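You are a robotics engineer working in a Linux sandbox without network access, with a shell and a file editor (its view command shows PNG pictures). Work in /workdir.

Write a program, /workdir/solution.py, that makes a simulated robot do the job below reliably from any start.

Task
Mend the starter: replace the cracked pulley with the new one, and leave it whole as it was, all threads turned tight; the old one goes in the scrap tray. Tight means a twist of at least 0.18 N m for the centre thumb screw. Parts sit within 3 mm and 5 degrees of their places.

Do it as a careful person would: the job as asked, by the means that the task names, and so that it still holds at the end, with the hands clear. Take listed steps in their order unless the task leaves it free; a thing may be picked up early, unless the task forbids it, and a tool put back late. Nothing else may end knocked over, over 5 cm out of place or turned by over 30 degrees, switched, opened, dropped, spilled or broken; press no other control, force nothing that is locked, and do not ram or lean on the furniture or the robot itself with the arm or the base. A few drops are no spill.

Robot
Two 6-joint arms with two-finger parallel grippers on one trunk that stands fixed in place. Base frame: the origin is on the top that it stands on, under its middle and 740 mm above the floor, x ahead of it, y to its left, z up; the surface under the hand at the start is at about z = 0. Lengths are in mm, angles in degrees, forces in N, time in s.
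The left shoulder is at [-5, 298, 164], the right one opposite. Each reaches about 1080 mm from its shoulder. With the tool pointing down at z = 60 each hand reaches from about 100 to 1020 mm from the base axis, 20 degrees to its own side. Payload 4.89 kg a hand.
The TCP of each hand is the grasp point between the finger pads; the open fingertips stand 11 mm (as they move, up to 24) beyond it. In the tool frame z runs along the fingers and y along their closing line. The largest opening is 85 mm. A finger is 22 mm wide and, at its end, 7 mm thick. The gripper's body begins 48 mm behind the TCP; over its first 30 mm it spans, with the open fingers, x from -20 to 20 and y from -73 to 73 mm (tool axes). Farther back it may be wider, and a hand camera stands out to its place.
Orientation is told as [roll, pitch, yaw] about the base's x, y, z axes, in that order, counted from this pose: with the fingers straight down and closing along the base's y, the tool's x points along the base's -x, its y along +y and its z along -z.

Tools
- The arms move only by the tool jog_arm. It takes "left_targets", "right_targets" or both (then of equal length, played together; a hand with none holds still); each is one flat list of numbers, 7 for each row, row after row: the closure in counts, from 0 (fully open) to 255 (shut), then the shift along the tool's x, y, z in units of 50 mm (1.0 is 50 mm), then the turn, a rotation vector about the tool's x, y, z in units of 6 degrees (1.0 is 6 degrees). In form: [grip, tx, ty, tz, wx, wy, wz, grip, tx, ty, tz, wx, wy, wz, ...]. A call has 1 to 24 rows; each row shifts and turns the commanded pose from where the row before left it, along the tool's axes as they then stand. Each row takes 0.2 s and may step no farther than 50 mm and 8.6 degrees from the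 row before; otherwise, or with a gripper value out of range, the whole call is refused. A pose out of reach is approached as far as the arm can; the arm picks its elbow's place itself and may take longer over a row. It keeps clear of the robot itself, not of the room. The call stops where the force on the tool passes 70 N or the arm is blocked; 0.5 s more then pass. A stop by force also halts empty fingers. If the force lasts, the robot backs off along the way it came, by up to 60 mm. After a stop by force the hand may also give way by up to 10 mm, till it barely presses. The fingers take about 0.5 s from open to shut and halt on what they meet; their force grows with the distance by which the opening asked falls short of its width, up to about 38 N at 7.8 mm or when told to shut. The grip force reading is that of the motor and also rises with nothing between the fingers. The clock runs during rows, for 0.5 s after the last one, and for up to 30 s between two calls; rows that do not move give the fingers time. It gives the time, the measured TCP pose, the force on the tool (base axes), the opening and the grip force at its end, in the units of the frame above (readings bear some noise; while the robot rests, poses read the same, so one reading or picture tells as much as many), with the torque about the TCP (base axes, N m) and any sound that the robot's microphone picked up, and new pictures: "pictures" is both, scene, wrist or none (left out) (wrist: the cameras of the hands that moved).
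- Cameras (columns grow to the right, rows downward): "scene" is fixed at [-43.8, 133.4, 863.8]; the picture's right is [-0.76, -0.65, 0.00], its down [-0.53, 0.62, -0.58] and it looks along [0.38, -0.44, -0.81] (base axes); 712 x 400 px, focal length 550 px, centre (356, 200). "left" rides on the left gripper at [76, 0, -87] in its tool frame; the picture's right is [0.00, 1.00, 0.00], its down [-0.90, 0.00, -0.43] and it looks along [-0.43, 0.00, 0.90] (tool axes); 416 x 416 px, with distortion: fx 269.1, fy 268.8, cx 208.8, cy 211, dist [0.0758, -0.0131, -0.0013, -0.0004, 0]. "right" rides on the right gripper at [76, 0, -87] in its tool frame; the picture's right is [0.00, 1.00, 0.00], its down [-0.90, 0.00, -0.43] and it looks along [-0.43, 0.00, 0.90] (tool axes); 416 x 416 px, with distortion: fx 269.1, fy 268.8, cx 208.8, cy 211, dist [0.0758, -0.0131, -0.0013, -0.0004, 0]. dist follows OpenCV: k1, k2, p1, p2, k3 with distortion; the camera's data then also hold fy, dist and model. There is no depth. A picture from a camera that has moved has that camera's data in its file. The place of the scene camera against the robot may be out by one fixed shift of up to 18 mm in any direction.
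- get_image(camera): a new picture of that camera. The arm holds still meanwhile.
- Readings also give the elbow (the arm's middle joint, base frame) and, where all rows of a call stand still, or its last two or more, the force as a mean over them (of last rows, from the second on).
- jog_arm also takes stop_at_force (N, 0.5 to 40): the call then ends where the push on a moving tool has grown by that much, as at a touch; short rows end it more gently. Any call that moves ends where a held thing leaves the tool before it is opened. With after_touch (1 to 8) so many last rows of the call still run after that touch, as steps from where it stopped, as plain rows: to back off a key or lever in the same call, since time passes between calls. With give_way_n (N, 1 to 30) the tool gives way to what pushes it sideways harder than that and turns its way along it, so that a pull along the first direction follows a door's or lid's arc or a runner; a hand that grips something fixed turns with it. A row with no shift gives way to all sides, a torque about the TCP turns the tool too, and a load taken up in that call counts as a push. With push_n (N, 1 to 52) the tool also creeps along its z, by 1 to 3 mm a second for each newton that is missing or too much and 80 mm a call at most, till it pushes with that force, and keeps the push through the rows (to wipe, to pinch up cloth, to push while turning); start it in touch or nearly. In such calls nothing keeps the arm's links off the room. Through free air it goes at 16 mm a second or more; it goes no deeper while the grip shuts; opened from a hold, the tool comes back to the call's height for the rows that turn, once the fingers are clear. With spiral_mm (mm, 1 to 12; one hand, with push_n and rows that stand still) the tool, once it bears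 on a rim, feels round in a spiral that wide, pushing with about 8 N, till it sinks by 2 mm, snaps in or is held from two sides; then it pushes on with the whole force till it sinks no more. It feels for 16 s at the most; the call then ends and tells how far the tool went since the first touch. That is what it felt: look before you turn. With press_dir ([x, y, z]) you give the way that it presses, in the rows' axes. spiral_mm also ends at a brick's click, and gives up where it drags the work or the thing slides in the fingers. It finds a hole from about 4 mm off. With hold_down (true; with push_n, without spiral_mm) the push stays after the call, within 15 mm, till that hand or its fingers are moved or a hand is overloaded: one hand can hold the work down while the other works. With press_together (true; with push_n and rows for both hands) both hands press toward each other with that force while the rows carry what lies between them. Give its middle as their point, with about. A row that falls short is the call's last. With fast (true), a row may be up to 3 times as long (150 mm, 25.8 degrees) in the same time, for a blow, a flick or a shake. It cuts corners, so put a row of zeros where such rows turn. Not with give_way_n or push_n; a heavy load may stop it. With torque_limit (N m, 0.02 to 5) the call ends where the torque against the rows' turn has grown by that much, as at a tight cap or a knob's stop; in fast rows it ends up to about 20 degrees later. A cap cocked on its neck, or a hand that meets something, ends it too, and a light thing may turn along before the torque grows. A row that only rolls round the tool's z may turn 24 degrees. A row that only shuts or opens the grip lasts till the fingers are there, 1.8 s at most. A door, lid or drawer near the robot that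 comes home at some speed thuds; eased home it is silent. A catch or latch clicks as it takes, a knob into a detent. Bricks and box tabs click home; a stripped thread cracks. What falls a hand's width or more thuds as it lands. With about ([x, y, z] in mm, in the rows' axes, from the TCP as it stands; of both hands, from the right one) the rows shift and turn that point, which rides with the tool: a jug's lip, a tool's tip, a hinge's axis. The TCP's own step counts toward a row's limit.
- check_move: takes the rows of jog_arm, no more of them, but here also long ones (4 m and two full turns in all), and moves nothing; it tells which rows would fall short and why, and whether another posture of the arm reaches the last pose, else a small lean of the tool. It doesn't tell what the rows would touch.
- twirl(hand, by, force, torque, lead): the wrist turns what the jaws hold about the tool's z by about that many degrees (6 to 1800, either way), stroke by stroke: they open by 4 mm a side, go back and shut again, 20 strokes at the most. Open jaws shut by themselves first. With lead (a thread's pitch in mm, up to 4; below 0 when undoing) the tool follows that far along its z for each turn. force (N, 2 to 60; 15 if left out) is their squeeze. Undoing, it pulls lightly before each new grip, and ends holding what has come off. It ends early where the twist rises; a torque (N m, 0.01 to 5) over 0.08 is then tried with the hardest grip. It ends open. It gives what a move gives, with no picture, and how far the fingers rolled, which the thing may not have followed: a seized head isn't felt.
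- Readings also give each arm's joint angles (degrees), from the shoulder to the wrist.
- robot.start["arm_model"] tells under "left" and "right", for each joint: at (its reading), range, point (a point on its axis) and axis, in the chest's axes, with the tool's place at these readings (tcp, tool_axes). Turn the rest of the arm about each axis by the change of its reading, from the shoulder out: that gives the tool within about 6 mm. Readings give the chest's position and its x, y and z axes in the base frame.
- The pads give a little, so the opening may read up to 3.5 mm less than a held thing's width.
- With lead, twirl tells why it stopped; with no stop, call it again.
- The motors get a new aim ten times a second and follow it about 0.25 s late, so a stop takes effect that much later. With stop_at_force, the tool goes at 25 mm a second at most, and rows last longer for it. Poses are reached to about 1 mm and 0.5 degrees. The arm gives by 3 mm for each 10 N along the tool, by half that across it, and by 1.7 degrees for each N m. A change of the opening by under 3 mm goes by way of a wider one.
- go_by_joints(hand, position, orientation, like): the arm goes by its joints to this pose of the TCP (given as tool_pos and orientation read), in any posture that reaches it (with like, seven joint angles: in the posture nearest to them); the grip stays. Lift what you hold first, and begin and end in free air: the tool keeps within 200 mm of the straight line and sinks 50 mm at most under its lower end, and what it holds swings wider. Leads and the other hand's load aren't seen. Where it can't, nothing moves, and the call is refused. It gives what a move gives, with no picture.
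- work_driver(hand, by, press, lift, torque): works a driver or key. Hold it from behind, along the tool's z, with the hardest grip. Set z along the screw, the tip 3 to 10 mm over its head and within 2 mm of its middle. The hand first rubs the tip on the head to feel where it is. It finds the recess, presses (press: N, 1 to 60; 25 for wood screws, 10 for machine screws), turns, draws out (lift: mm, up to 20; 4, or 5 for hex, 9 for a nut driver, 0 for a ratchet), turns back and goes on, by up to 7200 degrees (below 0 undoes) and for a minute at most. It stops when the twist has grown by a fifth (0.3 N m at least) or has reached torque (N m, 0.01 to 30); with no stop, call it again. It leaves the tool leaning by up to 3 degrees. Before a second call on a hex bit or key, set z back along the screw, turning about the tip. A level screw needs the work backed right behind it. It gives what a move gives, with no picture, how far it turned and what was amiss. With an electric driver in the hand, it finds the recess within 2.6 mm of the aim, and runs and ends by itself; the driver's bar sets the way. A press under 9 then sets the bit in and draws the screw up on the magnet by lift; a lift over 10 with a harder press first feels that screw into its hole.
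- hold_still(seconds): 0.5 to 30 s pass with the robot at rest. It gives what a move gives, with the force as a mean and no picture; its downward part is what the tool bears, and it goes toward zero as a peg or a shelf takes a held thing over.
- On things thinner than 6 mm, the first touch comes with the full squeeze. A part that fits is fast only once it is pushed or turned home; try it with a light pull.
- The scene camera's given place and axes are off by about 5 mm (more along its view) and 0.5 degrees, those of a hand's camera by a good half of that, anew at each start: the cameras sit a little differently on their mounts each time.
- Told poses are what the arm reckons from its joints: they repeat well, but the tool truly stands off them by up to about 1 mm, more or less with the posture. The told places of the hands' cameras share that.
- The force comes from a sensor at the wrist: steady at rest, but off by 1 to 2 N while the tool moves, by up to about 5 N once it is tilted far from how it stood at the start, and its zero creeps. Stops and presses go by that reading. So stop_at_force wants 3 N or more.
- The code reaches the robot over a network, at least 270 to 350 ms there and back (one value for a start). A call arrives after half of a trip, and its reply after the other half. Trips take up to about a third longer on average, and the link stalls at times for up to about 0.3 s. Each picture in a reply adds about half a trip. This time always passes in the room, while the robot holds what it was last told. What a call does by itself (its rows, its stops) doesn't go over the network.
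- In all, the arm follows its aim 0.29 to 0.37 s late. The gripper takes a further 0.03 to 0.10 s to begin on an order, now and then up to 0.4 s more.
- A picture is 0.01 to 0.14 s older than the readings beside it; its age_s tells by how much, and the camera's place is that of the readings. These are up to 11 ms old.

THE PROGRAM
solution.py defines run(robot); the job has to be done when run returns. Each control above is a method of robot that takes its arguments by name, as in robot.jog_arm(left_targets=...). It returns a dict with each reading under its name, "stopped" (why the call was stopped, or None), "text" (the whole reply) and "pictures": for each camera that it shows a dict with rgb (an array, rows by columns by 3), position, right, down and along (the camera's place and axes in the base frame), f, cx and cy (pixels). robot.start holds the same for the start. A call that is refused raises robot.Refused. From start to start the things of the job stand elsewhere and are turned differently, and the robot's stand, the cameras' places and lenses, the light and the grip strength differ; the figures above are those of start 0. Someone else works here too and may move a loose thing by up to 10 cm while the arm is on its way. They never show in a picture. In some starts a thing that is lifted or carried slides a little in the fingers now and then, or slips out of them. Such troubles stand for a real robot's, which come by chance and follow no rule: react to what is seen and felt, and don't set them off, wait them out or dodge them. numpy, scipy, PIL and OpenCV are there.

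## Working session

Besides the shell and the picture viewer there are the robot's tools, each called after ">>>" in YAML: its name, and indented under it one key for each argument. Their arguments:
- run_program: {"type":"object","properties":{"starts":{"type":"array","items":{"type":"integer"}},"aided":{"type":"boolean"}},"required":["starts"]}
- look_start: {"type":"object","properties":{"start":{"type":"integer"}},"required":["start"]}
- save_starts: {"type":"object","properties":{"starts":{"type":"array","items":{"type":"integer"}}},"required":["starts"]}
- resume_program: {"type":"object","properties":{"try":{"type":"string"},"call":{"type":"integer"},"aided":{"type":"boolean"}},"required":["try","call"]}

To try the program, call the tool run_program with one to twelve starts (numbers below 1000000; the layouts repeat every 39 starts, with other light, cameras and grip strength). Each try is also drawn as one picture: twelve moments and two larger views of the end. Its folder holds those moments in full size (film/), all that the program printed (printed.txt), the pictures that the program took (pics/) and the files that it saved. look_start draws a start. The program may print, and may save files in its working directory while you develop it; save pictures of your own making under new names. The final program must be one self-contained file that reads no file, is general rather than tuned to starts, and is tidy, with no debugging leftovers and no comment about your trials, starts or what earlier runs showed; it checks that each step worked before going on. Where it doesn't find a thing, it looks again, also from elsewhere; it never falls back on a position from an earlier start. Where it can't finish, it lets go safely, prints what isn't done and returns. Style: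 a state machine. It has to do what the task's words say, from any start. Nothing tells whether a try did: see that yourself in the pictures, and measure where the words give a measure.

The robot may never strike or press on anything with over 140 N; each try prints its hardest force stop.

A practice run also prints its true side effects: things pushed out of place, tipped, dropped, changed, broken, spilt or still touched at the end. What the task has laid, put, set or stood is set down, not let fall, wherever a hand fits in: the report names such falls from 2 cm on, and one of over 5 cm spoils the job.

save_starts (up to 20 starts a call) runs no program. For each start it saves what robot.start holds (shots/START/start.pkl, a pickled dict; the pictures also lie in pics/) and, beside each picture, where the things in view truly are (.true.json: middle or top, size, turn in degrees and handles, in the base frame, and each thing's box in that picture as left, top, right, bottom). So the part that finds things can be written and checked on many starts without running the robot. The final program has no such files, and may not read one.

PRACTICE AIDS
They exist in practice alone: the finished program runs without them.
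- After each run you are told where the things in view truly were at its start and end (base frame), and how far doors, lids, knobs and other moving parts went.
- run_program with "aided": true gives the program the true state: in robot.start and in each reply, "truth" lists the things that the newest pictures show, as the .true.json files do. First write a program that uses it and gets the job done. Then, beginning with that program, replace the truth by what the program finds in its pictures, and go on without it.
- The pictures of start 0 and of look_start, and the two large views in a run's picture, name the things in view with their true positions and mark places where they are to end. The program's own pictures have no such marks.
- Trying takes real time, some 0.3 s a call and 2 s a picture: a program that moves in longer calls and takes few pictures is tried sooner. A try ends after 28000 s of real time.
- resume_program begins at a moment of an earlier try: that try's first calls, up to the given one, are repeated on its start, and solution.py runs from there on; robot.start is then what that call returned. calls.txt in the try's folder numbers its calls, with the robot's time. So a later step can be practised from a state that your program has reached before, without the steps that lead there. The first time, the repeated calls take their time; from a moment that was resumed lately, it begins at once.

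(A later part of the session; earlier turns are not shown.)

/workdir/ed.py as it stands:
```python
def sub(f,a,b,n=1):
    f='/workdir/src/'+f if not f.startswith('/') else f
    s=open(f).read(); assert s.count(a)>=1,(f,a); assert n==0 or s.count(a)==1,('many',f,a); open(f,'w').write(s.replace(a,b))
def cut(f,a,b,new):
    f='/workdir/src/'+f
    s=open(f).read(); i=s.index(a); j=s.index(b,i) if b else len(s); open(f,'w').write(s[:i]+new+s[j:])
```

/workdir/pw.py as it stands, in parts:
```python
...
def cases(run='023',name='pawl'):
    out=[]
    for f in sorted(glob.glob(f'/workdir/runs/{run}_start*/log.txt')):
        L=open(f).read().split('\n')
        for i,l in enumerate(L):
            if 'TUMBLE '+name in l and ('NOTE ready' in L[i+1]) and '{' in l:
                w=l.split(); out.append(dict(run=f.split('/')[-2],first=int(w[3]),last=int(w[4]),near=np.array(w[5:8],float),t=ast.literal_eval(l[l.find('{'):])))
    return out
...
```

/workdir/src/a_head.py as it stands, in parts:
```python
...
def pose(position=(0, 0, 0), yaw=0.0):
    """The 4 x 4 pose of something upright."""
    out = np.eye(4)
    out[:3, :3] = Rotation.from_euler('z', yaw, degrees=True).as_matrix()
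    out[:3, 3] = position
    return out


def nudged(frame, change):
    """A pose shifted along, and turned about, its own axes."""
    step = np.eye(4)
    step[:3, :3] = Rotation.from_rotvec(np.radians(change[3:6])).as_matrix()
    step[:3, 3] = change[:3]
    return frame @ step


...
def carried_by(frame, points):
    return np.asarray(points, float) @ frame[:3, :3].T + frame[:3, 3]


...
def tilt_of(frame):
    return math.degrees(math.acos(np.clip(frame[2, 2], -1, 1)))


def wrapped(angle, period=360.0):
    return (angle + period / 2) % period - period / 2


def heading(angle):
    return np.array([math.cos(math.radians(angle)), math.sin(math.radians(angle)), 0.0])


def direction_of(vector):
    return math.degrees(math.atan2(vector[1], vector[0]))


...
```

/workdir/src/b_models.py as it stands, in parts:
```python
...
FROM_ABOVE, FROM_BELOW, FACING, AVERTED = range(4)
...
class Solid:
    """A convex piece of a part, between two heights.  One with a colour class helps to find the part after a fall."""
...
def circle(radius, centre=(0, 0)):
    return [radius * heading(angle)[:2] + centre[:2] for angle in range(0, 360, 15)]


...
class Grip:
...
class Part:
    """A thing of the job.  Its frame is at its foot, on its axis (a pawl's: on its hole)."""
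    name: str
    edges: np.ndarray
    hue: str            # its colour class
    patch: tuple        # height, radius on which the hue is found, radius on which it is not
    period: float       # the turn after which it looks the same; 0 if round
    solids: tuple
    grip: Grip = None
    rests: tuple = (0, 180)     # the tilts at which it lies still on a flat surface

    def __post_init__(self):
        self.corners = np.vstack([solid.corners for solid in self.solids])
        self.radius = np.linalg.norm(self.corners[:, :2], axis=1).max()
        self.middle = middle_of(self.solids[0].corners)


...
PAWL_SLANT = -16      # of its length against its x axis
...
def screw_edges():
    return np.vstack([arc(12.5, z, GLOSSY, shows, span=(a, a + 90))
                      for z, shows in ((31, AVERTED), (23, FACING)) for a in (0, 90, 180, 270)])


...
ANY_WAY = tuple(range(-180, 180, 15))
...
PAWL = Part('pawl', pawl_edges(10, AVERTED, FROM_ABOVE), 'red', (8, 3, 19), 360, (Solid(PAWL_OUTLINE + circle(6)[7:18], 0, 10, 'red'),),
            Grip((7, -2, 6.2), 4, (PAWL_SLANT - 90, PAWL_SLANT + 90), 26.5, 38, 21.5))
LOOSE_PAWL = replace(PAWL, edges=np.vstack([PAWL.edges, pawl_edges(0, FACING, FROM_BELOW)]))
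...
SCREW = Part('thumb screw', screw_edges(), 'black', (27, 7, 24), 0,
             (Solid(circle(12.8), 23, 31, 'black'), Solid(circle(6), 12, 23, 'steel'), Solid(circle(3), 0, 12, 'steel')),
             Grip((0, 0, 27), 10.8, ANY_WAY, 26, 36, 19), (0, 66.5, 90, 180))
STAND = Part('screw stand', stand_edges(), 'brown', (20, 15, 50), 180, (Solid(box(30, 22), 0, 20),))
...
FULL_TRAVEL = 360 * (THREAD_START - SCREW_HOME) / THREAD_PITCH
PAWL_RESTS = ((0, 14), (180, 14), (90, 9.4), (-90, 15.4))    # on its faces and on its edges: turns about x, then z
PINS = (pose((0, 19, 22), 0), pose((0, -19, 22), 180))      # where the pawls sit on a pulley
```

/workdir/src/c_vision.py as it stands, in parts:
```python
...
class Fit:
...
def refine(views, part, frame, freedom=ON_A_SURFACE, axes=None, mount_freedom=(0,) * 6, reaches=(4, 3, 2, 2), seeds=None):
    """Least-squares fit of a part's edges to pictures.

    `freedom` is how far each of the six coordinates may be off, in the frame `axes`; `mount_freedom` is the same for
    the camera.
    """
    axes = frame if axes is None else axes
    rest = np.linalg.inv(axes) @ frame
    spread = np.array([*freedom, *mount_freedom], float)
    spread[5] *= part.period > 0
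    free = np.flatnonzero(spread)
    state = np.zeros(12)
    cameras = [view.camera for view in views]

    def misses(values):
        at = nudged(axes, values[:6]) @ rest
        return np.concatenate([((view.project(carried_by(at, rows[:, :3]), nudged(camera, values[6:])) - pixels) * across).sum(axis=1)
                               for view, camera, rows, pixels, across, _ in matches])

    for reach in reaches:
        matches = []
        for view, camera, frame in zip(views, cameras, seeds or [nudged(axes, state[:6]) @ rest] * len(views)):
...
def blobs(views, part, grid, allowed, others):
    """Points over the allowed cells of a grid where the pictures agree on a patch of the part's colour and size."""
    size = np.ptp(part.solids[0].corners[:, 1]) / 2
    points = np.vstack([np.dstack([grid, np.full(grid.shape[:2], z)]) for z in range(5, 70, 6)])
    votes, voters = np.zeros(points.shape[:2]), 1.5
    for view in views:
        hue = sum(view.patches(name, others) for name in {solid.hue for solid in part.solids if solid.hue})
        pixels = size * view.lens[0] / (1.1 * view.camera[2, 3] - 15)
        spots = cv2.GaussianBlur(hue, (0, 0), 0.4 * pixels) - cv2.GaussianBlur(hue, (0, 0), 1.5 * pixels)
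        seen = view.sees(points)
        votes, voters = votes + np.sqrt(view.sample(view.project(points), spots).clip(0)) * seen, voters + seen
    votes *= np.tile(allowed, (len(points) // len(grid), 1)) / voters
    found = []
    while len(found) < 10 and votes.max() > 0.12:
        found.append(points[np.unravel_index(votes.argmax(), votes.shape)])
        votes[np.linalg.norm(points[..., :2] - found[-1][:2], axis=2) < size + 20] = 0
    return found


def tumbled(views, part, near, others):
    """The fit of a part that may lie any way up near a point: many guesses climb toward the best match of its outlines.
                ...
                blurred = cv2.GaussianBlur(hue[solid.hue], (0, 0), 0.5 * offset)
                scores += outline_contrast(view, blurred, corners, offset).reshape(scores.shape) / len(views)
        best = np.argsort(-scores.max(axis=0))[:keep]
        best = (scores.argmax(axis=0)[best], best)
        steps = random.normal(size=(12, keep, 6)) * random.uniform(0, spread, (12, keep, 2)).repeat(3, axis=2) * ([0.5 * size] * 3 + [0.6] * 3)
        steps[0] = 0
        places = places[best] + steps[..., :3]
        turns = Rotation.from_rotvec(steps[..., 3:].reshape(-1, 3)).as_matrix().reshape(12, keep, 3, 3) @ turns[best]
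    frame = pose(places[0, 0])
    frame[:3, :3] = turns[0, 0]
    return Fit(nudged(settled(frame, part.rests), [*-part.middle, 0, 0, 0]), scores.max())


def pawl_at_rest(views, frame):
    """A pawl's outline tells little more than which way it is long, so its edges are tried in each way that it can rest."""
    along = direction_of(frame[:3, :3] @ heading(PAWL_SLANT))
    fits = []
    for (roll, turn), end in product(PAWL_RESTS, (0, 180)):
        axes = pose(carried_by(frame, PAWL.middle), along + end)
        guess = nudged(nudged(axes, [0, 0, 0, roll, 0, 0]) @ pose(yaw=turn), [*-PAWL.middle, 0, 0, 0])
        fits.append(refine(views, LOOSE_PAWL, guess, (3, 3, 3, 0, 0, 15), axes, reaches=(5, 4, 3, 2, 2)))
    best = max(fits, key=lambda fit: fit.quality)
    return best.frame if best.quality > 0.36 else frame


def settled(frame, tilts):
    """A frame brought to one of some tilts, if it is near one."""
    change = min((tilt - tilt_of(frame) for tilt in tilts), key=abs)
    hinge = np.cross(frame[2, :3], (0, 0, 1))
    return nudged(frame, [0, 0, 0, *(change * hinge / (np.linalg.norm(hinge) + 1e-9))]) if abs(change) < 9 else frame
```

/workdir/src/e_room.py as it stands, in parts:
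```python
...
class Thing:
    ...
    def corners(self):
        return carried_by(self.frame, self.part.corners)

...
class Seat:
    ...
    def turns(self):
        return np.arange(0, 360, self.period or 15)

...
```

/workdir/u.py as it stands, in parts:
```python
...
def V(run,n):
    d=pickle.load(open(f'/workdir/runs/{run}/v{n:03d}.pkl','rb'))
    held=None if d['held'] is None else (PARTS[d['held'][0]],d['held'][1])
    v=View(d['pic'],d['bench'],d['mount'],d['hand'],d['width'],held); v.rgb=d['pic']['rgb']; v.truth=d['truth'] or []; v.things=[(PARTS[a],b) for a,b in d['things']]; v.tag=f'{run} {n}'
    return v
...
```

```bash
cd /workdir && cp -r src src_026 && cat > e14.py <<'EOF'
from ed import *
# models
sub('b_models.py',"    rests: tuple = (0, 180)     # the tilts at which it lies still on a flat surface\n","    rests: tuple = ()   # of a small part, the ways in which it lies still: turns about x, then z\n")
sub('b_models.py',"((31, AVERTED), (23, FACING))","((31, AVERTED), (21, FACING))")
sub('b_models.py',"""            Grip((7, -2, 6.2), 4, (PAWL_SLANT - 90, PAWL_SLANT + 90), 26.5, 38, 21.5))""",
"""            Grip((7, -2, 6.2), 4, (PAWL_SLANT - 90, PAWL_SLANT + 90), 26.5, 38, 21.5),
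            ((0, 14), (180, 14), (90, 9.4), (-90, 15.4), (0, 194), (180, 194), (-90, 189.4), (90, 195.4)))""")
sub('b_models.py',"""             (Solid(circle(12.8), 23, 31, 'black'), Solid(circle(6), 12, 23, 'steel'), Solid(circle(3), 0, 12, 'steel')),
             Grip((0, 0, 27), 10.8, ANY_WAY, 26, 36, 19), (0, 66.5, 90, 180))""",
"""             (Solid(circle(12.8), 21, 31, 'black'), Solid(circle(6), 12, 21, 'steel'), Solid(circle(3), 0, 12, 'steel')),
             Grip((0, 0, 27), 10.8, ANY_WAY, 26, 36, 19), ((0, 0), (65, 0), (90, 0), (180, 0)))""")
sub('b_models.py',"PAWL_RESTS = ((0, 14), (180, 14), (90, 9.4), (-90, 15.4))    # on its faces and on its edges: turns about x, then z\n","")
# vision
sub('c_vision.py',"""    axes = frame if axes is None else axes
    rest = np.linalg.inv(axes) @ frame
    spread = np.array([*freedom, *mount_freedom], float)
    spread[5] *= part.period > 0
""","""    spread = np.array([*freedom, *mount_freedom], float)
    if axes is None:
        axes = frame
        spread[5] *= part.period > 0
    rest = np.linalg.inv(axes) @ frame
""")
sub('c_vision.py',"""    votes *= np.tile(allowed, (len(points) // len(grid), 1)) / voters
""","""    support = np.max([(np.linalg.norm(points[..., :2] - frame[:2, 3], axis=2) < other.radius + size) * (frame[2, 3] + other.corners[:, 2].max())
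                      for other, frame in others], axis=0)
    votes *= np.tile(allowed, (len(points) // len(grid), 1)) * (points[..., 2] < support + 32) / voters
""")
cut('c_vision.py',"    frame = pose(places[0, 0])",None,'''    frame = pose(places[0, 0])
    frame[:3, :3] = turns[0, 0]
    change = wrapped(-tilt_of(frame), 180)
    hinge = np.cross(frame[2, :3], (0, 0, 1))
    if abs(change) < 9:
        frame = nudged(frame, [0, 0, 0, *(change * hinge / (np.linalg.norm(hinge) + 1e-9))])
    return Fit(nudged(frame, [*-part.middle, 0, 0, 0]), scores.max())


def hinge_of(part, frame):
    """The direction of the level line about which a fallen part has rolled over."""
    return direction_of(frame[:3, :3] @ heading(PAWL_SLANT)) if part is PAWL else direction_of(frame[:3, 2]) + 90


def at_rest(views, part, frame, near):
    """A small part's outlines tell only roughly how it lies, so its edges are tried in each way that it can rest."""
    fits = [Fit(frame, 0.0)]
    for (roll, turn), middle, sunk in product(part.rests, (carried_by(frame, part.middle), near), (0, 4, 8)):
        axes = pose(middle - [0, 0, sunk], hinge_of(part, frame))
        guess = nudged(nudged(axes, [0, 0, 0, roll, 0, 0]) @ pose(yaw=turn), [*-part.middle, 0, 0, 0])
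        fit = refine(views, LOOSE_PAWL if part is PAWL else part, guess, (3, 3, 3, 0, 0, 15), axes, reaches=(5, 4, 3, 2, 2))
        if carried_by(fit.frame, part.corners)[:, 2].min() > -3:
            fits.append(fit)
    return max(fits, key=lambda fit: fit.quality - (0.15 * (fit.frame[:3, 2] @ frame[:3, 2] < 0) if part is SCREW else 0))


''')
EOF
python3 e14.py && cat > sc4.py <<'EOF'
from u import *
from pw import cases
from multiprocessing import Pool
def one(c):
    part=c['part']
    vs=[V(c['run'],n) for n in range(c['first'],c['last']+1)]
    fit=tumbled(vs,part,c['near'],vs[0].things); t0=time.time()
    r=at_rest(vs,part,fit.frame,c['near']); box=(0,0,15.5) if part is SCREW else PAWL.middle
    e=lambda f: np.round(carried_by(f,box)-c['t']['centre'],1)
    return '%-12s %3d T%3d z%2d | q%.2f est%4.0f %-20s | q%.2f -> %5.1f err %s %.1fs'%(c['run'],c['last'],c['t']['tilt'],c['t']['centre'][2],fit.quality,tilt_of(fit.frame),e(fit.frame),r.quality,tilt_of(r.frame),e(r.frame),time.time()-t0)
if __name__=='__main__':
    cv2.setNumThreads(1)
    C=[dict(c,part=SCREW) for c in cases('023','thumb')+cases('026','thumb')]
    T=dict(centre=[314,-320,56],tilt=0)
    C+=[dict(run='026_start21',first=15,last=18,near=np.array([314.,-319,71]),t=T,part=SCREW),dict(run='026_start21',first=32,last=35,near=np.array([315.,-320,66]),t=T,part=SCREW),dict(run='026_start21',first=19,last=22,near=np.array([196.,-102,13]),t=T,part=SCREW)]
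    C+=[dict(c,part=PAWL) for c in cases('025','pawl')]
    print('\n'.join(Pool(2).map(one,C)))
EOF
time python3 sc4.py
```

```text
023_start0    16 T  0 z16 | q0.15 est  51 [129.2 -85.2  -2.3]  | q0.42 ->  65.0 err [ 112.7 -119.3   -5.4] 0.4s
023_start0    28 T  0 z16 | q0.41 est  26 [-10.7  -4.   -6.5]  | q0.82 ->   0.0 err [  4.1   7.4 -10.9] 0.8s
023_start0    32 T 64 z 9 | q0.65 est  53 [ 9.6  5.8 -5. ]     | q0.68 ->  65.0 err [ 7.2 -8.3 -5.6] 0.7s
023_start0    36 T  0 z16 | q0.48 est  27 [-7.5  2.1 -7.8]     | q0.96 ->   0.0 err [ -0.5   7.8 -11.1] 0.7s
023_start0    40 T 64 z 9 | q0.59 est  78 [ 8.1 12.7  3. ]     | q0.78 ->  65.0 err [11.9 -0.5 -5.7] 0.7s
023_start0    44 T  0 z16 | q0.47 est  26 [-11.1   3.2  -5.9]  | q0.98 ->   0.0 err [ -1.1   7.9 -10.8] 0.6s
023_start0    48 T 64 z 9 | q0.54 est  85 [12.1  9.4  7.3]     | q0.82 ->  65.0 err [12.1  0.  -5.5] 0.7s
023_start0    52 T 64 z 9 | q0.60 est  55 [ -2.9 -12.1   1.8]  | q0.72 ->  65.0 err [-9.1 -5.4 -5.7] 0.7s
023_start0    56 T  0 z16 | q0.39 est  26 [-10.8   9.7  -4.5]  | q0.94 ->   0.0 err [  3.2   7.9 -10.8] 0.8s
023_start0    60 T  0 z16 | q0.47 est  28 [-7.8  2.  -8. ]     | q0.98 ->   0.0 err [ -0.4   8.2 -11. ] 0.8s
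023_start7    25 T 90 z13 | q0.26 est  51 [-114.9 -418.    -9.9] | q0.30 -> 180.0 err [-104.  -404.8   22.7] 0.6s
023_start7    28 T 90 z13 | q0.29 est  66 [ -49.4 -461.7   -5.7] | q0.27 ->  90.0 err [ -89.2 -444.3    9. ] 0.6s
023_start7   107 T 90 z13 | q0.30 est  59 [ -51.7 -461.8  -10.4] | q0.15 -> 180.0 err [ -60.4 -455.2   11. ] 0.6s
023_start7   111 T 90 z13 | q0.29 est  59 [ -52.  -462.2  -12. ] | q0.17 -> 180.0 err [ -70.  -446.2   21.1] 0.8s
023_start7   114 T 90 z13 | q0.23 est  49 [ -39.2 -458.1   -6.1] | q0.23 -> 180.0 err [ -58.1 -448.7   13.4] 0.5s
023_start7   117 T 90 z13 | q0.24 est  62 [ -45.9 -461.4   -3.5] | q0.18 -> 180.0 err [ -60.2 -451.1   20.3] 0.6s
026_start0    18 T 64 z 9 | q0.58 est  73 [13.3  6.7 -2.1]     | q0.70 ->  65.0 err [ 9.  -6.8 -5.4] 0.8s
026_start0    22 T  0 z16 | q0.50 est  29 [-4.9 -7.8 -7.8]     | q0.98 ->   0.0 err [ -0.9   8.1 -11. ] 0.7s
026_start0    36 T  0 z16 | q0.40 est  28 [-5.4 -1.1 -8.9]     | q0.93 ->   0.0 err [  1.8   7.4 -10.7] 0.8s
026_start13   18 T180 z19 | q0.70 est 180 [ 7.1  1.3 18.3]     | q0.65 -> 180.0 err [-6.8 -1.9 11.1] 0.6s
026_start13   22 T180 z19 | q0.76 est 180 [-4.1 -6.5 18.2]     | q0.53 -> 180.0 err [ 6.6 -2.8 11. ] 0.8s
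026_start13   26 T180 z19 | q0.70 est 170 [ 5.3 -2.9 18.2]     | q0.53 -> 180.0 err [ 6.6 -2.9 10.9] 0.8s
026_start13   38 T180 z19 | q0.75 est 180 [ 5.9 -0.7 18.3]     | q0.44 -> 180.0 err [-1.1 -7.2 11. ] 0.9s
026_start17   18 T 90 z13 | q0.76 est  96 [12.7  6.4 -0.7]     | q0.64 ->  90.0 err [11.5 -6.  -1.4] 0.9s
026_start17   22 T 90 z13 | q0.87 est  98 [11.4 -2.5  8.7]     | q0.68 ->  90.0 err [11.4 -6.5 -1.8] 0.9s
026_start17   26 T 90 z13 | q0.86 est  97 [13.2  2.8 -4.4]     | q0.61 ->  90.0 err [11.5 -6.1 -1.7] 0.7s
026_start17   30 T 90 z13 | q0.84 est  92 [12.   4.6 -4.6]     | q0.66 ->  90.0 err [11.4 -7.3 -1.9] 0.6s
026_start17   34 T 90 z13 | q0.82 est  98 [11.7 -6.5  5.5]     | q0.64 ->  90.0 err [11.5 -6.4 -1.5] 0.8s
026_start17   38 T 90 z13 | q0.77 est  96 [12.5  6.1 -1.4]     | q0.66 ->  90.0 err [11.2 -7.5 -1.9] 0.7s
026_start2    18 T  0 z36 | q0.53 est  32 [-7.7 -0.2 -8. ]     | q0.96 ->   0.0 err [ -1.3   6.7 -11. ] 0.8s
026_start2    22 T 65 z 9 | q0.51 est  62 [11.9 -4.2  1.7]     | q0.82 ->  65.0 err [ 9.3 -6.4 -5.7] 0.8s
026_start2    26 T  0 z16 | q0.53 est   0 [ -1.5   6.4 -13. ]  | q0.97 -> 180.0 err [ 1.4  6.8 31. ] 0.7s
026_start2    35 T  0 z16 | q0.55 est   0 [  6.5  -4.1 -12.9]  | q0.99 ->   0.0 err [ -0.7   6.8 -11.1] 0.7s
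026_start26   18 T 90 z13 | q0.68 est  95 [ -7.  -10.4   6.6]  | q0.74 ->  90.0 err [-13.5  -1.6  -1.9] 0.7s
026_start26   22 T 90 z13 | q0.81 est  98 [-14.1  -1.1   3.5]  | q0.68 ->  90.0 err [-13.6  -0.2  -1.6] 0.8s
026_start26   26 T 90 z13 | q0.73 est  98 [-10.6  -5.2   9.4]  | q0.72 ->  90.0 err [-13.5  -1.1  -1.5] 0.8s
026_start26   30 T 64 z 9 | q0.48 est  79 [-11.5  -3.2  -8.5]  | q0.76 ->  65.0 err [-11.4   1.1  -5.9] 0.8s
026_start26   34 T  0 z16 | q0.45 est   0 [  3.2  -6.4 -13.1]  | q0.99 ->   0.0 err [  1.2   6.9 -10.9] 0.7s
026_start26   43 T180 z16 | q0.91 est 180 [-1.   6.2 18.5]     | q0.86 -> 180.0 err [ 5.7 -3.7 11. ] 0.7s
026_start7    26 T 83 z32 | q0.56 est  91 [ -3.7 -11.5  -6. ]  | q0.63 ->  90.0 err [ -6.2 -10.3  -0.7] 0.8s
026_start7    30 T  0 z16 | q0.41 est 158 [ 0.9 14.4 25.7]     | q0.96 ->   0.0 err [  7.6   2.6 -10.8] 0.8s
026_start7    39 T180 z16 | q0.98 est 180 [ 7.9 -0.8 18. ]     | q0.87 -> 180.0 err [ 4.5  5.7 10.8] 0.7s
026_start7    43 T180 z16 | q0.96 est 180 [ 6.7  4.  18.1]     | q0.84 -> 180.0 err [-1.4  6.6 10.9] 0.8s
026_start7    51 T180 z16 | q0.99 est 180 [ 2.3  7.3 18.2]     | q0.81 -> 180.0 err [-5.  -4.5 11.2] 0.6s
026_start7    55 T180 z16 | q0.97 est 180 [ 1.4 -7.2 18.2]     | q0.86 -> 180.0 err [ 0.5  7.4 11.1] 0.8s
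026_start8    18 T  0 z36 | q0.49 est  31 [-7.1  6.6 -7. ]     | q0.96 ->   0.0 err [  3.2   6.7 -11. ] 0.7s
026_start8    22 T 64 z 9 | q0.56 est  66 [ 8.5  5.2 -4.3]     | q0.81 ->  65.0 err [ 8.  -8.9 -5.5] 0.9s
026_start8    26 T 64 z 9 | q0.62 est  48 [ 1.5  8.4 -6.4]     | q0.82 ->  65.0 err [11.6  3.4 -5.8] 0.7s
026_start8    30 T 64 z 9 | q0.66 est  51 [ 2.1  8.1 -6.6]     | q0.83 ->  65.0 err [11.7  1.9 -5.5] 0.7s
026_start8    34 T 64 z 9 | q0.61 est  51 [9.9 9.6 0.5]        | q0.79 ->  65.0 err [11.4  4.3 -5.5] 0.7s
026_start8    38 T 64 z 9 | q0.61 est  56 [11.6  0.4 -7.4]     | q0.82 ->  65.0 err [11.9  1.6 -5.6] 0.6s
026_start8    42 T 64 z 9 | q0.64 est  51 [ 3.6 11.  -2.7]     | q0.79 ->  65.0 err [11.5  2.5 -5.3] 0.7s
026_start8    46 T 64 z 9 | q0.60 est  53 [12.7  1.1 -3.6]     | q0.76 ->  65.0 err [11.3  4.3 -5.8] 0.7s
026_start8    50 T 64 z 9 | q0.66 est  48 [8.9 9.2 0.4]        | q0.78 ->  65.0 err [10.8  5.3 -5.6] 0.8s
026_start8    54 T 64 z 9 | q0.64 est  64 [  7.3   3.2 -11.1]  | q0.82 ->  65.0 err [10.9  5.2 -5.4] 0.6s
026_start8    58 T 64 z 9 | q0.65 est  50 [ 2.   3.6 -9.6]     | q0.76 ->  65.0 err [10.7  5.3 -5.6] 0.8s
026_start8    62 T 64 z 9 | q0.63 est  61 [ 1.6 11.5  1.3]     | q0.79 ->  65.0 err [10.9  5.  -5.5] 0.7s
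026_start8    66 T 64 z 9 | q0.66 est  52 [ 1.2 11.4 -3. ]     | q0.81 ->  65.0 err [10.7  5.3 -5.5] 0.7s
026_start8    70 T 64 z 9 | q0.64 est  68 [ 0.6 12.1 -4.1]     | q0.82 ->  65.0 err [11.   5.  -5.5] 0.7s
026_start21   18 T  0 z56 | q0.22 est  16 [  2.8   8.5 -12.9]  | q0.67 ->   0.0 err [-0.2  6.2 -8.8] 0.7s
026_start21   35 T  0 z56 | q0.24 est  82 [-14.4  -4.4   7.5]  | q0.68 -> 180.0 err [-1.5  6.2 32.3] 0.6s
026_start21   22 T  0 z56 | q0.23 est  66 [-113.4  187.4  -45.7] | q0.31 ->  90.0 err [-121.8  187.5  -47.4] 0.8s
025_start0    31 T  0 z30 | q0.54 est   0 [0.6 2.  0.5]        | q0.92 ->   0.0 err [0.3 1.3 0.1] 1.4s
025_start0    35 T  0 z 5 | q0.41 est  12 [0.  0.3 0.4]        | q0.92 ->   0.0 err [ 0.5  0.8 -0.1] 1.6s
025_start0    47 T167 z 7 | q0.54 est 151 [ 0.5 -0.4  0.8]     | q0.75 -> 180.0 err [ 0.5 -1.2  3.3] 1.3s
025_start0    51 T 90 z 5 | q0.51 est  37 [0.9 0.4 1. ]        | q0.63 ->  90.0 err [0.1 1.6 1. ] 1.5s
025_start0    55 T  0 z 5 | q0.47 est  30 [1.2 0.1 0.5]        | q0.92 ->   0.0 err [ 0.2  0.4 -0.1] 1.6s
025_start1    31 T180 z 8 | q0.56 est 180 [ 0.5 -0.4  0.5]     | q0.84 ->   0.0 err [0.1 0.3 0.1] 1.4s
025_start1    35 T 90 z 5 | q0.49 est 100 [0.8 0.8 0. ]        | q0.81 ->  90.0 err [0.3 1.3 1. ] 1.4s
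025_start1    39 T  0 z 5 | q0.44 est  31 [0.5 0.3 0.8]        | q1.00 ->   0.0 err [ 0.9 -0.  -0.2] 1.5s
025_start1    51 T 90 z28 | q0.65 est  94 [0.8 0.4 0.1]        | q0.73 ->  90.0 err [0.2 0.6 0.3] 1.6s
025_start1    55 T 90 z 5 | q0.50 est  95 [0.8 0.2 0.3]        | q0.72 ->  90.0 err [1.  0.5 1.1] 1.5s
025_start1    59 T  0 z 5 | q0.45 est  31 [0.1 0.6 1. ]        | q1.00 ->   0.0 err [0.3 0.7 0. ] 1.4s
025_start16   31 T  0 z 5 | q0.39 est  11 [1.7 1.2 0.5]        | q0.84 ->   0.0 err [0.5 0.3 0.2] 1.4s
025_start16   35 T  0 z 5 | q0.46 est  14 [1.1 1.  1.4]        | q0.92 ->   0.0 err [0.3 0.4 0.3] 1.4s
025_start16   66 T  0 z 5 | q0.40 est   9 [1.6 0.6 0.6]        | q0.84 ->   0.0 err [0.4 0.3 0.4] 1.2s
025_start16   70 T  0 z 5 | q0.43 est  16 [1.3 1.1 1.4]        | q0.87 ->   0.0 err [0.5 0.3 0.2] 1.5s
025_start16  101 T  0 z 5 | q0.40 est  10 [1.6 0.7 0.5]        | q0.84 ->   0.0 err [0.6 0.4 0.3] 1.5s
025_start16  132 T  0 z 5 | q0.40 est  11 [1.5 0.5 0.4]        | q0.85 ->   0.0 err [0.4 0.5 0.3] 1.4s
025_start19   31 T  0 z 5 | q0.43 est  15 [-1.2  0.7  0. ]     | q0.95 ->   0.0 err [-0.9  0.2  0.1] 1.6s
025_start19   35 T  0 z 5 | q0.43 est  80 [ 0.5 -0.4  0.2]     | q0.98 ->   0.0 err [-0.1  0.2 -0.2] 1.4s
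025_start19   47 T 90 z 8 | q0.51 est  87 [-0.4  0.8  0.9]     | q0.71 ->  90.0 err [-0.6  1.2  1.2] 1.4s
025_start19   51 T 90 z 5 | q0.49 est  88 [ 0.3 -0.  -0.3]     | q0.84 ->  90.0 err [-0.1  0.8  1.2] 1.6s
025_start19   55 T  0 z 5 | q0.46 est  31 [-0.9  0.2  0.7]     | q0.96 ->   0.0 err [-0.5  0.3 -0.1] 1.5s
025_start23   31 T180 z18 | q0.54 est 180 [-0.9 -0.   0.2]     | q0.41 ->  90.0 err [-2.7 -1.6  0.4] 1.4s
025_start23   35 T  0 z 5 | q0.48 est  14 [ 0.3  0.  -0.3]     | q0.95 ->   0.0 err [-0.3  0.  -0. ] 1.4s
025_start23   47 T  0 z 8 | q0.54 est   0 [-0.8  1.1  0.9]     | q1.00 ->   0.0 err [-0.5  0.6  0.3] 1.4s
025_start23   51 T  0 z 5 | q0.46 est  99 [-0.6  0.2 -0.1]     | q0.98 ->   0.0 err [-0.5  0.4  0. ] 1.5s
025_start27   31 T180 z 5 | q0.47 est  81 [ 0.4 -0.6  0.4]     | q0.81 ->   0.0 err [ 0.5  0.5 -0.1] 1.6s
025_start27   35 T 90 z 6 | q0.54 est  99 [-0.2 -0.2 -0.6]     | q0.72 ->  90.0 err [-0.4  0.6  0.8] 1.5s
025_start27   39 T 90 z 6 | q0.54 est  97 [ 0.3  0.1 -0.6]     | q0.71 ->  90.0 err [-0.4 -0.3 -0.3] 1.4s
025_start27   43 T 90 z 6 | q0.55 est  97 [-0.1 -0.3 -0.6]     | q0.74 ->  90.0 err [-0.1  0.4  0.7] 1.4s
025_start27   51 T 90 z 5 | q0.48 est  78 [0.2 0.6 0.4]        | q0.60 ->  90.0 err [0.3 0.2 0.8] 1.5s
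025_start27   63 T180 z 5 | q0.44 est 170 [ 0.8  0.4 -0.3]     | q1.00 -> 180.0 err [0.7 0.  9.9] 1.6s
025_start27   67 T 90 z 5 | q0.53 est 101 [ 0.9 -1.2  0.1]     | q0.74 ->  90.0 err [ 0.9 -0.7  0.8] 1.6s
025_start27   71 T  0 z 5 | q0.46 est 102 [ 0.5 -1.   0.1]     | q0.93 ->   0.0 err [ 0.4 -0.9 -0.2] 1.4s
025_start27   83 T180 z 8 | q0.45 est 180 [ 0.4 -1.7  0.3]     | q0.73 ->   0.0 err [-0.1 -0.7 -0.1] 1.3s
025_start27   87 T180 z 5 | q0.44 est  81 [ 0.4 -0.   0.4]     | q0.75 ->   0.0 err [ 0.2 -0.2 -0.3] 1.7s
025_start27   91 T 90 z 5 | q0.47 est 101 [ 1.1 -0.2 -0.1]     | q0.76 ->  90.0 err [0.5 0.6 1.1] 1.6s
025_start27   95 T  0 z 5 | q0.42 est  29 [-0.5 -0.2  0.6]     | q0.88 ->   0.0 err [ 0.1 -0.2 -0.3] 1.3s
025_start3    31 T 90 z 8 | q0.51 est  89 [-0.3 -0.3  1.1]     | q0.76 ->  90.0 err [-0.5 -0.2  0.8] 1.5s
025_start3    35 T 90 z 8 | q0.53 est  92 [-0.1 -0.3  1. ]     | q0.72 ->  90.0 err [-0.3  0.2  0.9] 1.5s
025_start3    39 T 90 z 8 | q0.50 est  94 [-0.3 -0.2  1. ]     | q0.73 ->  90.0 err [-0.3  0.7  1.3] 1.3s
025_start3    43 T 90 z 5 | q0.43 est  74 [-0.1 -1.4  0.8]     | q0.61 ->  90.0 err [-0.1  0.4  1.5] 1.5s
025_start3    47 T  0 z 5 | q0.42 est  15 [ 0.2  0.4 -0.2]     | q0.89 ->   0.0 err [-0.1 -0.1 -0.2] 1.6s
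025_start3    59 T  0 z27 | q0.55 est   0 [ 0.2 -1.   0.6]     | q0.86 ->   0.0 err [ 0.3 -1.   0.2] 1.5s
025_start3    63 T  0 z 5 | q0.41 est 103 [ 0.6 -0.4  0.2]     | q0.78 ->   0.0 err [-0.   0.2  0.1] 1.5s
025_start4    48 T  0 z 5 | q0.42 est  92 [-0.5 -0.2 -0.2]     | q0.94 ->   0.0 err [-0.8 -0.4 -0. ] 1.5s
025_start4    52 T  0 z 5 | q0.45 est  65 [-0.7  0.4  0.7]     | q0.88 ->   0.0 err [-0.8  0.3 -0.1] 1.4s
025_start4    64 T160 z29 | q0.63 est 161 [-0.6 -0.2 -0.3]     | q0.89 -> 180.0 err [-1.2  0.1  1.9] 1.3s
025_start4    68 T180 z 5 | q0.43 est  89 [-0.8 -0.1  0.3]     | q0.79 ->   0.0 err [-1.1  0.4 -0.2] 1.4s
025_start4    72 T 90 z 5 | q0.54 est  98 [-0.2 -0.3  0.4]     | q0.72 ->  90.0 err [-0.1  0.2  1.3] 1.6s
025_start4    76 T  0 z 5 | q0.46 est  99 [ 0.2 -0.6 -0.1]     | q0.95 ->   0.0 err [-0.  -0.2  0.1] 1.4s
real	2m52.111s
user	5m15.765s
sys	0m10.624s
```

```bash
cd /workdir && sed -i "s/part=c\['part'\]/part=PARTS2[c['part']]/; s/part=SCREW/part='s'/g; s/part=PAWL)/part='p')/; s/^def one/PARTS2=dict(s=SCREW,p=PAWL)\ndef one/" sc4.py && time python3 sc4.py
```

```text
023_start0    16 T  0 z16 | q0.15 est  51 [137.9 -85.4   7. ]  | q0.42 ->  65.0 err [ 118.  -129.2    0.4] 0.4s
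023_start0    28 T  0 z16 | q0.41 est  26 [-5.8  1.5  3.9]     | q0.82 ->   0.0 err [ 0.5  1.2 -0.4] 0.7s
023_start0    32 T 64 z 9 | q0.65 est  53 [0.5 1.  2.3]        | q0.68 ->  65.0 err [0.8 1.  0.2] 0.7s
023_start0    36 T  0 z16 | q0.48 est  27 [-5.2 -2.8  3.7]     | q0.96 ->   0.0 err [ 0.6  0.7 -0.6] 0.7s
023_start0    40 T 64 z 9 | q0.59 est  78 [2.5 1.5 0.8]        | q0.78 ->  65.0 err [0.7 0.9 0.1] 0.7s
023_start0    44 T  0 z16 | q0.47 est  26 [-5.4 -2.3  4. ]     | q0.98 ->   0.0 err [ 0.1  0.9 -0.3] 0.8s
023_start0    48 T 64 z 9 | q0.54 est  85 [3.2 2.8 1.1]        | q0.82 ->  65.0 err [0.9 1.1 0.3] 0.8s
023_start0    52 T 64 z 9 | q0.60 est  55 [ 1.2 -0.1  1.9]     | q0.72 ->  65.0 err [0.5 0.5 0.1] 0.8s
023_start0    56 T  0 z16 | q0.39 est  26 [-6.3  1.8  4.4]     | q0.94 ->   0.0 err [ 0.6  1.3 -0.3] 0.8s
023_start0    60 T  0 z16 | q0.47 est  28 [-4.7 -2.9  3.3]     | q0.98 ->   0.0 err [ 0.8  1.2 -0.5] 0.8s
023_start7    25 T 90 z13 | q0.26 est  51 [-109.2 -411.8   -0.5] | q0.28 ->   0.0 err [-100.7 -428.     3.7] 0.6s
023_start7    28 T 90 z13 | q0.29 est  66 [ -54.4 -450.1   -4.8] | q0.27 ->  90.0 err [ -92.3 -432.1   10.6] 0.6s
023_start7   107 T 90 z13 | q0.30 est  59 [ -53.4 -451.2   -3.6] | q0.13 ->  90.0 err [ -51.3 -454.2   -2.4] 0.5s
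023_start7   111 T 90 z13 | q0.29 est  59 [ -55.1 -453.1   -3.8] | q0.14 ->  90.0 err [ -60.7 -450.     2.2] 0.7s
023_start7   114 T 90 z13 | q0.23 est  49 [ -47.4 -449.2   -2. ] | q0.09 ->  65.0 err [ -45.5 -452.    -4.5] 0.6s
023_start7   117 T 90 z13 | q0.24 est  62 [ -53.  -450.9   -4.3] | q0.12 ->  90.0 err [ -51.7 -453.4   -2.1] 0.6s
026_start0    18 T 64 z 9 | q0.58 est  73 [2.  1.2 0. ]        | q0.70 ->  65.0 err [0.8 1.  0.4] 0.7s
026_start0    22 T  0 z16 | q0.50 est  29 [-6.1 -3.   4. ]     | q0.98 ->   0.0 err [-0.1  1.  -0.5] 0.7s
026_start0    36 T  0 z16 | q0.40 est  28 [-6.6  0.6  3.7]     | q0.93 ->   0.0 err [ 0.8  0.3 -0.2] 0.6s
026_start13   18 T180 z19 | q0.70 est 180 [-0.   0.9  7.8]     | q0.65 -> 180.0 err [0.  0.3 0.6] 0.8s
026_start13   22 T180 z19 | q0.76 est 180 [-0.6 -0.2  7.7]     | q0.53 -> 180.0 err [0.2 0.3 0.5] 0.8s
026_start13   26 T180 z19 | q0.70 est 170 [-0.1  0.7  7.2]     | q0.53 -> 180.0 err [0.2 0.3 0.4] 0.8s
026_start13   38 T180 z19 | q0.75 est 180 [-1.2  0.2  7.8]     | q0.44 -> 180.0 err [-0.4 -0.1  0.5] 0.8s
026_start17   18 T 90 z13 | q0.76 est  96 [1.6 0.2 0.2]        | q0.64 ->  90.0 err [0.9 0.7 0.1] 0.7s
026_start17   22 T 90 z13 | q0.87 est  98 [2.1 0.  0.4]        | q0.68 ->  90.0 err [ 0.7  0.3 -0.2] 0.7s
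026_start17   26 T 90 z13 | q0.86 est  97 [1.7 0.  0.3]        | q0.61 ->  90.0 err [ 0.7  0.4 -0.1] 0.8s
026_start17   30 T 90 z13 | q0.84 est  92 [ 1.2 -0.3  0. ]     | q0.66 ->  90.0 err [ 0.8 -0.3 -0.4] 0.7s
026_start17   34 T 90 z13 | q0.82 est  98 [ 2.  -0.1  0.3]     | q0.64 ->  90.0 err [0.8 0.2 0. ] 0.8s
026_start17   38 T 90 z13 | q0.77 est  96 [ 1.5 -0.2 -0.1]     | q0.66 ->  90.0 err [ 0.8 -0.4 -0.4] 0.7s
026_start2    18 T  0 z36 | q0.53 est  32 [-6.5 -2.8  4.4]     | q0.96 ->   0.0 err [ 0.1 -0.4 -0.5] 0.8s
026_start2    22 T 65 z 9 | q0.51 est  62 [-0.2 -0.2  0.6]     | q0.82 ->  65.0 err [ 0.1 -0.   0.1] 0.7s
026_start2    26 T  0 z16 | q0.53 est   0 [ 0.  -0.6 -2.5]     | q0.96 ->   0.0 err [ 0.2 -0.2 -0.6] 0.8s
026_start2    35 T  0 z16 | q0.55 est   0 [ 0.3 -0.4 -2.4]     | q0.99 ->   0.0 err [ 0.1 -0.4 -0.6] 0.6s
026_start26   18 T 90 z13 | q0.68 est  95 [-1.8 -1.2 -0.3]     | q0.74 ->  90.0 err [-0.9 -0.6 -0.4] 0.7s
026_start26   22 T 90 z13 | q0.81 est  98 [-1.8 -1.1  0.4]     | q0.68 ->  90.0 err [-1.  -0.1 -0. ] 0.7s
026_start26   26 T 90 z13 | q0.73 est  98 [-2.4 -0.2  1. ]     | q0.72 ->  90.0 err [-0.9 -0.4  0.1] 0.6s
026_start26   30 T 64 z 9 | q0.48 est  79 [-2.9 -0.5  0.4]     | q0.76 ->  65.0 err [-0.3 -0.7 -0.1] 0.7s
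026_start26   34 T  0 z16 | q0.45 est   0 [ 0.   0.1 -2.6]     | q0.99 ->   0.0 err [-0.8  0.  -0.4] 0.8s
026_start26   43 T180 z16 | q0.91 est 180 [-1. -1.  8.]        | q0.86 -> 180.0 err [-0.8 -0.7  0.5] 0.8s
026_start7    26 T 83 z32 | q0.56 est  91 [ 1.4 -1.3 -0.5]     | q0.63 ->  90.0 err [ 1.5 -0.3  0.8] 0.7s
026_start7    30 T  0 z16 | q0.41 est 158 [-1.3  5.1 17.2]     | q0.96 -> 180.0 err [ 0.7  0.8 20.7] 0.8s
026_start7    39 T180 z16 | q0.98 est 180 [ 0.8 -0.9  7.5]     | q0.87 -> 180.0 err [ 0.6 -0.3  0.3] 0.7s
026_start7    43 T180 z16 | q0.96 est 180 [ 1.1 -0.5  7.6]     | q0.84 -> 180.0 err [ 0.7 -0.3  0.4] 0.7s
026_start7    51 T180 z16 | q0.99 est 180 [0.2 0.5 7.7]        | q0.81 -> 180.0 err [ 0.6 -0.   0.7] 0.7s
026_start7    55 T180 z16 | q0.97 est 180 [ 0.8 -0.1  7.7]     | q0.86 -> 180.0 err [0.7 0.2 0.6] 0.6s
026_start8    18 T  0 z36 | q0.49 est  31 [-6.1  0.5  4.1]     | q0.96 ->   0.0 err [ 0.8  0.  -0.5] 0.8s
026_start8    22 T 64 z 9 | q0.56 est  66 [-0.5 -1.1  2.1]     | q0.81 ->  65.0 err [ 0.9 -0.1  0.3] 0.6s
026_start8    26 T 64 z 9 | q0.62 est  48 [ 1.7 -0.9  2.2]     | q0.82 ->  65.0 err [0.8 0.4 0.1] 0.7s
026_start8    30 T 64 z 9 | q0.66 est  51 [ 1.5 -1.2  2. ]     | q0.83 ->  65.0 err [0.5 0.6 0.4] 0.7s
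026_start8    34 T 64 z 9 | q0.61 est  51 [ 2.  -0.3  1.8]     | q0.79 ->  65.0 err [0.7 0.7 0.4] 0.7s
026_start8    38 T 64 z 9 | q0.61 est  56 [ 2.1 -0.1  1.1]     | q0.82 ->  65.0 err [0.6 0.7 0.2] 0.8s
026_start8    42 T 64 z 9 | q0.64 est  51 [ 0.8 -0.2  2.6]     | q0.79 ->  65.0 err [0.3 0.9 0.5] 0.9s
026_start8    46 T 64 z 9 | q0.60 est  53 [ 1.  -0.4  1.2]     | q0.76 ->  65.0 err [0.8 0.2 0.1] 0.7s
026_start8    50 T 64 z 9 | q0.66 est  48 [ 2.  -1.3  2.1]     | q0.78 ->  65.0 err [0.8 0.1 0.2] 0.8s
026_start8    54 T 64 z 9 | q0.64 est  64 [ 0.9 -0.6 -0.8]     | q0.82 ->  65.0 err [0.8 0.1 0.4] 0.8s
026_start8    58 T 64 z 9 | q0.65 est  50 [ 2.  -0.8  2.3]     | q0.76 ->  65.0 err [0.6 0.1 0.3] 0.7s
026_start8    62 T 64 z 9 | q0.63 est  61 [ 1.6 -1.2  1.9]     | q0.79 ->  65.0 err [0.7 0.1 0.3] 0.8s
026_start8    66 T 64 z 9 | q0.66 est  52 [ 1.5 -0.4  1.9]     | q0.81 ->  65.0 err [0.7 0.1 0.3] 0.7s
026_start8    70 T 64 z 9 | q0.64 est  68 [ 1.5 -0.2 -0.8]     | q0.82 ->  65.0 err [0.8 0.1 0.3] 0.7s
026_start21   18 T  0 z56 | q0.22 est  16 [ 7.3 15.9 -3.6]     | q0.67 ->   0.0 err [ 0.5 -0.9  1.7] 0.9s
026_start21   35 T  0 z56 | q0.24 est  82 [-3.1 -2.3  2. ]     | q0.64 ->   0.0 err [ 0.4 -0.7  0.7] 0.9s
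026_start21   22 T  0 z56 | q0.23 est  66 [-114.5  200.   -47.3] | q0.31 ->  90.0 err [-114.8  198.   -45.9] 0.9s
025_start0    31 T  0 z30 | q0.54 est   0 [0.6 2.  0.5]        | q0.75 ->   0.0 err [0.3 1.2 0.3] 1.5s
025_start0    35 T  0 z 5 | q0.41 est  12 [0.  0.3 0.4]        | q0.59 ->   0.0 err [0.4 0.7 0.3] 1.6s
025_start0    47 T167 z 7 | q0.54 est 151 [ 0.5 -0.4  0.8]     | q0.62 -> 180.0 err [0.6 0.8 0.5] 1.8s
025_start0    51 T 90 z 5 | q0.51 est  37 [0.9 0.4 1. ]        | q0.53 ->  90.0 err [0.  0.7 1.2] 1.6s
025_start0    55 T  0 z 5 | q0.47 est  30 [1.2 0.1 0.5]        | q0.66 ->   0.0 err [0.2 0.3 0.4] 1.5s
025_start1    31 T180 z 8 | q0.56 est 180 [ 0.5 -0.4  0.5]     | q0.84 -> 180.0 err [ 0.8 -0.5  0.3] 1.5s
025_start1    35 T 90 z 5 | q0.49 est 100 [0.8 0.8 0. ]        | q0.62 ->  90.0 err [-0.1  1.1  0.9] 1.5s
025_start1    39 T  0 z 5 | q0.44 est  31 [0.5 0.3 0.8]        | q0.72 ->   0.0 err [0.9 0.  0. ] 1.6s
025_start1    51 T 90 z28 | q0.65 est  94 [0.8 0.4 0.1]        | q0.69 ->  90.0 err [0.8 0.3 0.2] 1.6s
025_start1    55 T 90 z 5 | q0.50 est  95 [0.8 0.2 0.3]        | q0.67 ->  90.0 err [0.6 0.6 1.1] 1.6s
025_start1    59 T  0 z 5 | q0.45 est  31 [0.1 0.6 1. ]        | q0.71 ->   0.0 err [0.3 0.8 0.3] 1.7s
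025_start16   31 T  0 z 5 | q0.39 est  11 [1.7 1.2 0.5]        | q0.61 ->   0.0 err [0.6 0.4 0.3] 1.7s
025_start16   35 T  0 z 5 | q0.46 est  14 [1.1 1.  1.4]        | q0.67 ->   0.0 err [0.4 0.4 0.4] 1.6s
025_start16   66 T  0 z 5 | q0.40 est   9 [1.6 0.6 0.6]        | q0.60 ->   0.0 err [0.5 0.3 0.5] 1.6s
025_start16   70 T  0 z 5 | q0.43 est  16 [1.3 1.1 1.4]        | q0.64 ->   0.0 err [0.6 0.2 0.4] 1.6s
025_start16  101 T  0 z 5 | q0.40 est  10 [1.6 0.7 0.5]        | q0.62 ->   0.0 err [0.6 0.4 0.4] 1.9s
025_start16  132 T  0 z 5 | q0.40 est  11 [1.5 0.5 0.4]        | q0.61 ->   0.0 err [0.4 0.5 0.4] 1.7s
025_start19   31 T  0 z 5 | q0.43 est  15 [-1.2  0.7  0. ]     | q0.73 ->   0.0 err [-1.   0.2  0.4] 1.6s
025_start19   35 T  0 z 5 | q0.43 est  80 [ 0.5 -0.4  0.2]     | q0.71 ->   0.0 err [-0.1  0.1  0.1] 1.6s
025_start19   47 T 90 z 8 | q0.51 est  87 [-0.4  0.8  0.9]     | q0.63 ->  90.0 err [-0.5  0.8  1. ] 1.6s
025_start19   51 T 90 z 5 | q0.49 est  88 [ 0.3 -0.  -0.3]     | q0.60 ->  90.0 err [-0.1  0.4  0.9] 1.6s
025_start19   55 T  0 z 5 | q0.46 est  31 [-0.9  0.2  0.7]     | q0.67 ->   0.0 err [-0.5  0.4  0.2] 1.7s
025_start23   31 T180 z18 | q0.54 est 180 [-0.9 -0.   0.2]     | q0.77 -> 180.0 err [-0.4 -0.2  0.1] 1.7s
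025_start23   35 T  0 z 5 | q0.48 est  14 [ 0.3  0.  -0.3]     | q0.73 ->   0.0 err [-0.3  0.1  0.3] 1.6s
025_start23   47 T  0 z 8 | q0.54 est   0 [-0.8  1.1  0.9]     | q0.86 ->   0.0 err [-0.5  0.5  0.4] 1.7s
025_start23   51 T  0 z 5 | q0.46 est  99 [-0.6  0.2 -0.1]     | q0.78 ->   0.0 err [-0.5  0.3  0.3] 1.6s
025_start27   31 T180 z 5 | q0.47 est  81 [ 0.4 -0.6  0.4]     | q0.65 -> 180.0 err [ 0.4 -0.6  0.3] 1.6s
025_start27   35 T 90 z 6 | q0.54 est  99 [-0.2 -0.2 -0.6]     | q0.56 ->  90.0 err [-0.2 -0.2 -0.1] 1.6s
025_start27   39 T 90 z 6 | q0.54 est  97 [ 0.3  0.1 -0.6]     | q0.59 ->  90.0 err [ 0.2 -0.  -0.5] 1.6s
025_start27   43 T 90 z 6 | q0.55 est  97 [-0.1 -0.3 -0.6]     | q0.62 ->  90.0 err [-0.2 -0.4 -0. ] 1.6s
025_start27   51 T 90 z 5 | q0.48 est  78 [0.2 0.6 0.4]        | q0.50 ->  90.0 err [0.7 0.5 0.8] 1.5s
025_start27   63 T180 z 5 | q0.44 est 170 [ 0.8  0.4 -0.3]     | q0.69 -> 180.0 err [0.8 0.2 0.2] 1.4s
025_start27   67 T 90 z 5 | q0.53 est 101 [ 0.9 -1.2  0.1]     | q0.57 ->  90.0 err [ 0.7 -1.1  0.9] 1.6s
025_start27   71 T  0 z 5 | q0.46 est 102 [ 0.5 -1.   0.1]     | q0.67 ->   0.0 err [ 0.4 -1.   0.2] 1.8s
025_start27   83 T180 z 8 | q0.45 est 180 [ 0.4 -1.7  0.3]     | q0.74 -> 180.0 err [ 0.6 -1.4  0.3] 1.6s
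025_start27   87 T180 z 5 | q0.44 est  81 [ 0.4 -0.   0.4]     | q0.73 -> 180.0 err [ 0.8 -0.6  0. ] 1.5s
025_start27   91 T 90 z 5 | q0.47 est 101 [ 1.1 -0.2 -0.1]     | q0.57 ->  90.0 err [0.  0.3 1. ] 1.6s
025_start27   95 T  0 z 5 | q0.42 est  29 [-0.5 -0.2  0.6]     | q0.65 ->   0.0 err [ 0.1 -0.   0.3] 1.6s
025_start3    31 T 90 z 8 | q0.51 est  89 [-0.3 -0.3  1.1]     | q0.62 ->  90.0 err [-0.6 -0.4  0.8] 1.5s
025_start3    35 T 90 z 8 | q0.53 est  92 [-0.1 -0.3  1. ]     | q0.61 ->  90.0 err [-0.4  0.1  1.2] 1.4s
025_start3    39 T 90 z 8 | q0.50 est  94 [-0.3 -0.2  1. ]     | q0.49 ->  90.0 err [-1.3 -0.2  0.4] 1.5s
025_start3    43 T 90 z 5 | q0.43 est  74 [-0.1 -1.4  0.8]     | q0.49 ->  90.0 err [-0.6 -0.1  1.1] 1.4s
025_start3    47 T  0 z 5 | q0.42 est  15 [ 0.2  0.4 -0.2]     | q0.68 ->   0.0 err [-0.1 -0.  -0. ] 1.5s
025_start3    59 T  0 z27 | q0.55 est   0 [ 0.2 -1.   0.6]     | q0.60 ->   0.0 err [ 0.4 -0.8  0.3] 1.6s
025_start3    63 T  0 z 5 | q0.41 est 103 [ 0.6 -0.4  0.2]     | q0.60 ->   0.0 err [0.1 0.3 0.2] 1.4s
025_start4    48 T  0 z 5 | q0.42 est  92 [-0.5 -0.2 -0.2]     | q0.68 ->   0.0 err [-0.9 -0.4  0.3] 1.4s
025_start4    52 T  0 z 5 | q0.45 est  65 [-0.7  0.4  0.7]     | q0.66 ->   0.0 err [-0.9  0.3  0.2] 1.6s
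025_start4    64 T160 z29 | q0.63 est 161 [-0.6 -0.2 -0.3]     | q0.55 -> 180.0 err [ 0.  -1.1 -0.8] 1.7s
025_start4    68 T180 z 5 | q0.43 est  89 [-0.8 -0.1  0.3]     | q0.63 -> 180.0 err [-0.9 -0.7  0.2] 1.5s
025_start4    72 T 90 z 5 | q0.54 est  98 [-0.2 -0.3  0.4]     | q0.56 ->  90.0 err [-0.2 -0.3  1.3] 1.6s
025_start4    76 T  0 z 5 | q0.46 est  99 [ 0.2 -0.6 -0.1]     | q0.64 ->   0.0 err [ 0.1 -0.3  0.5] 1.7s
real	2m57.727s
user	5m27.611s
sys	0m10.581s
```

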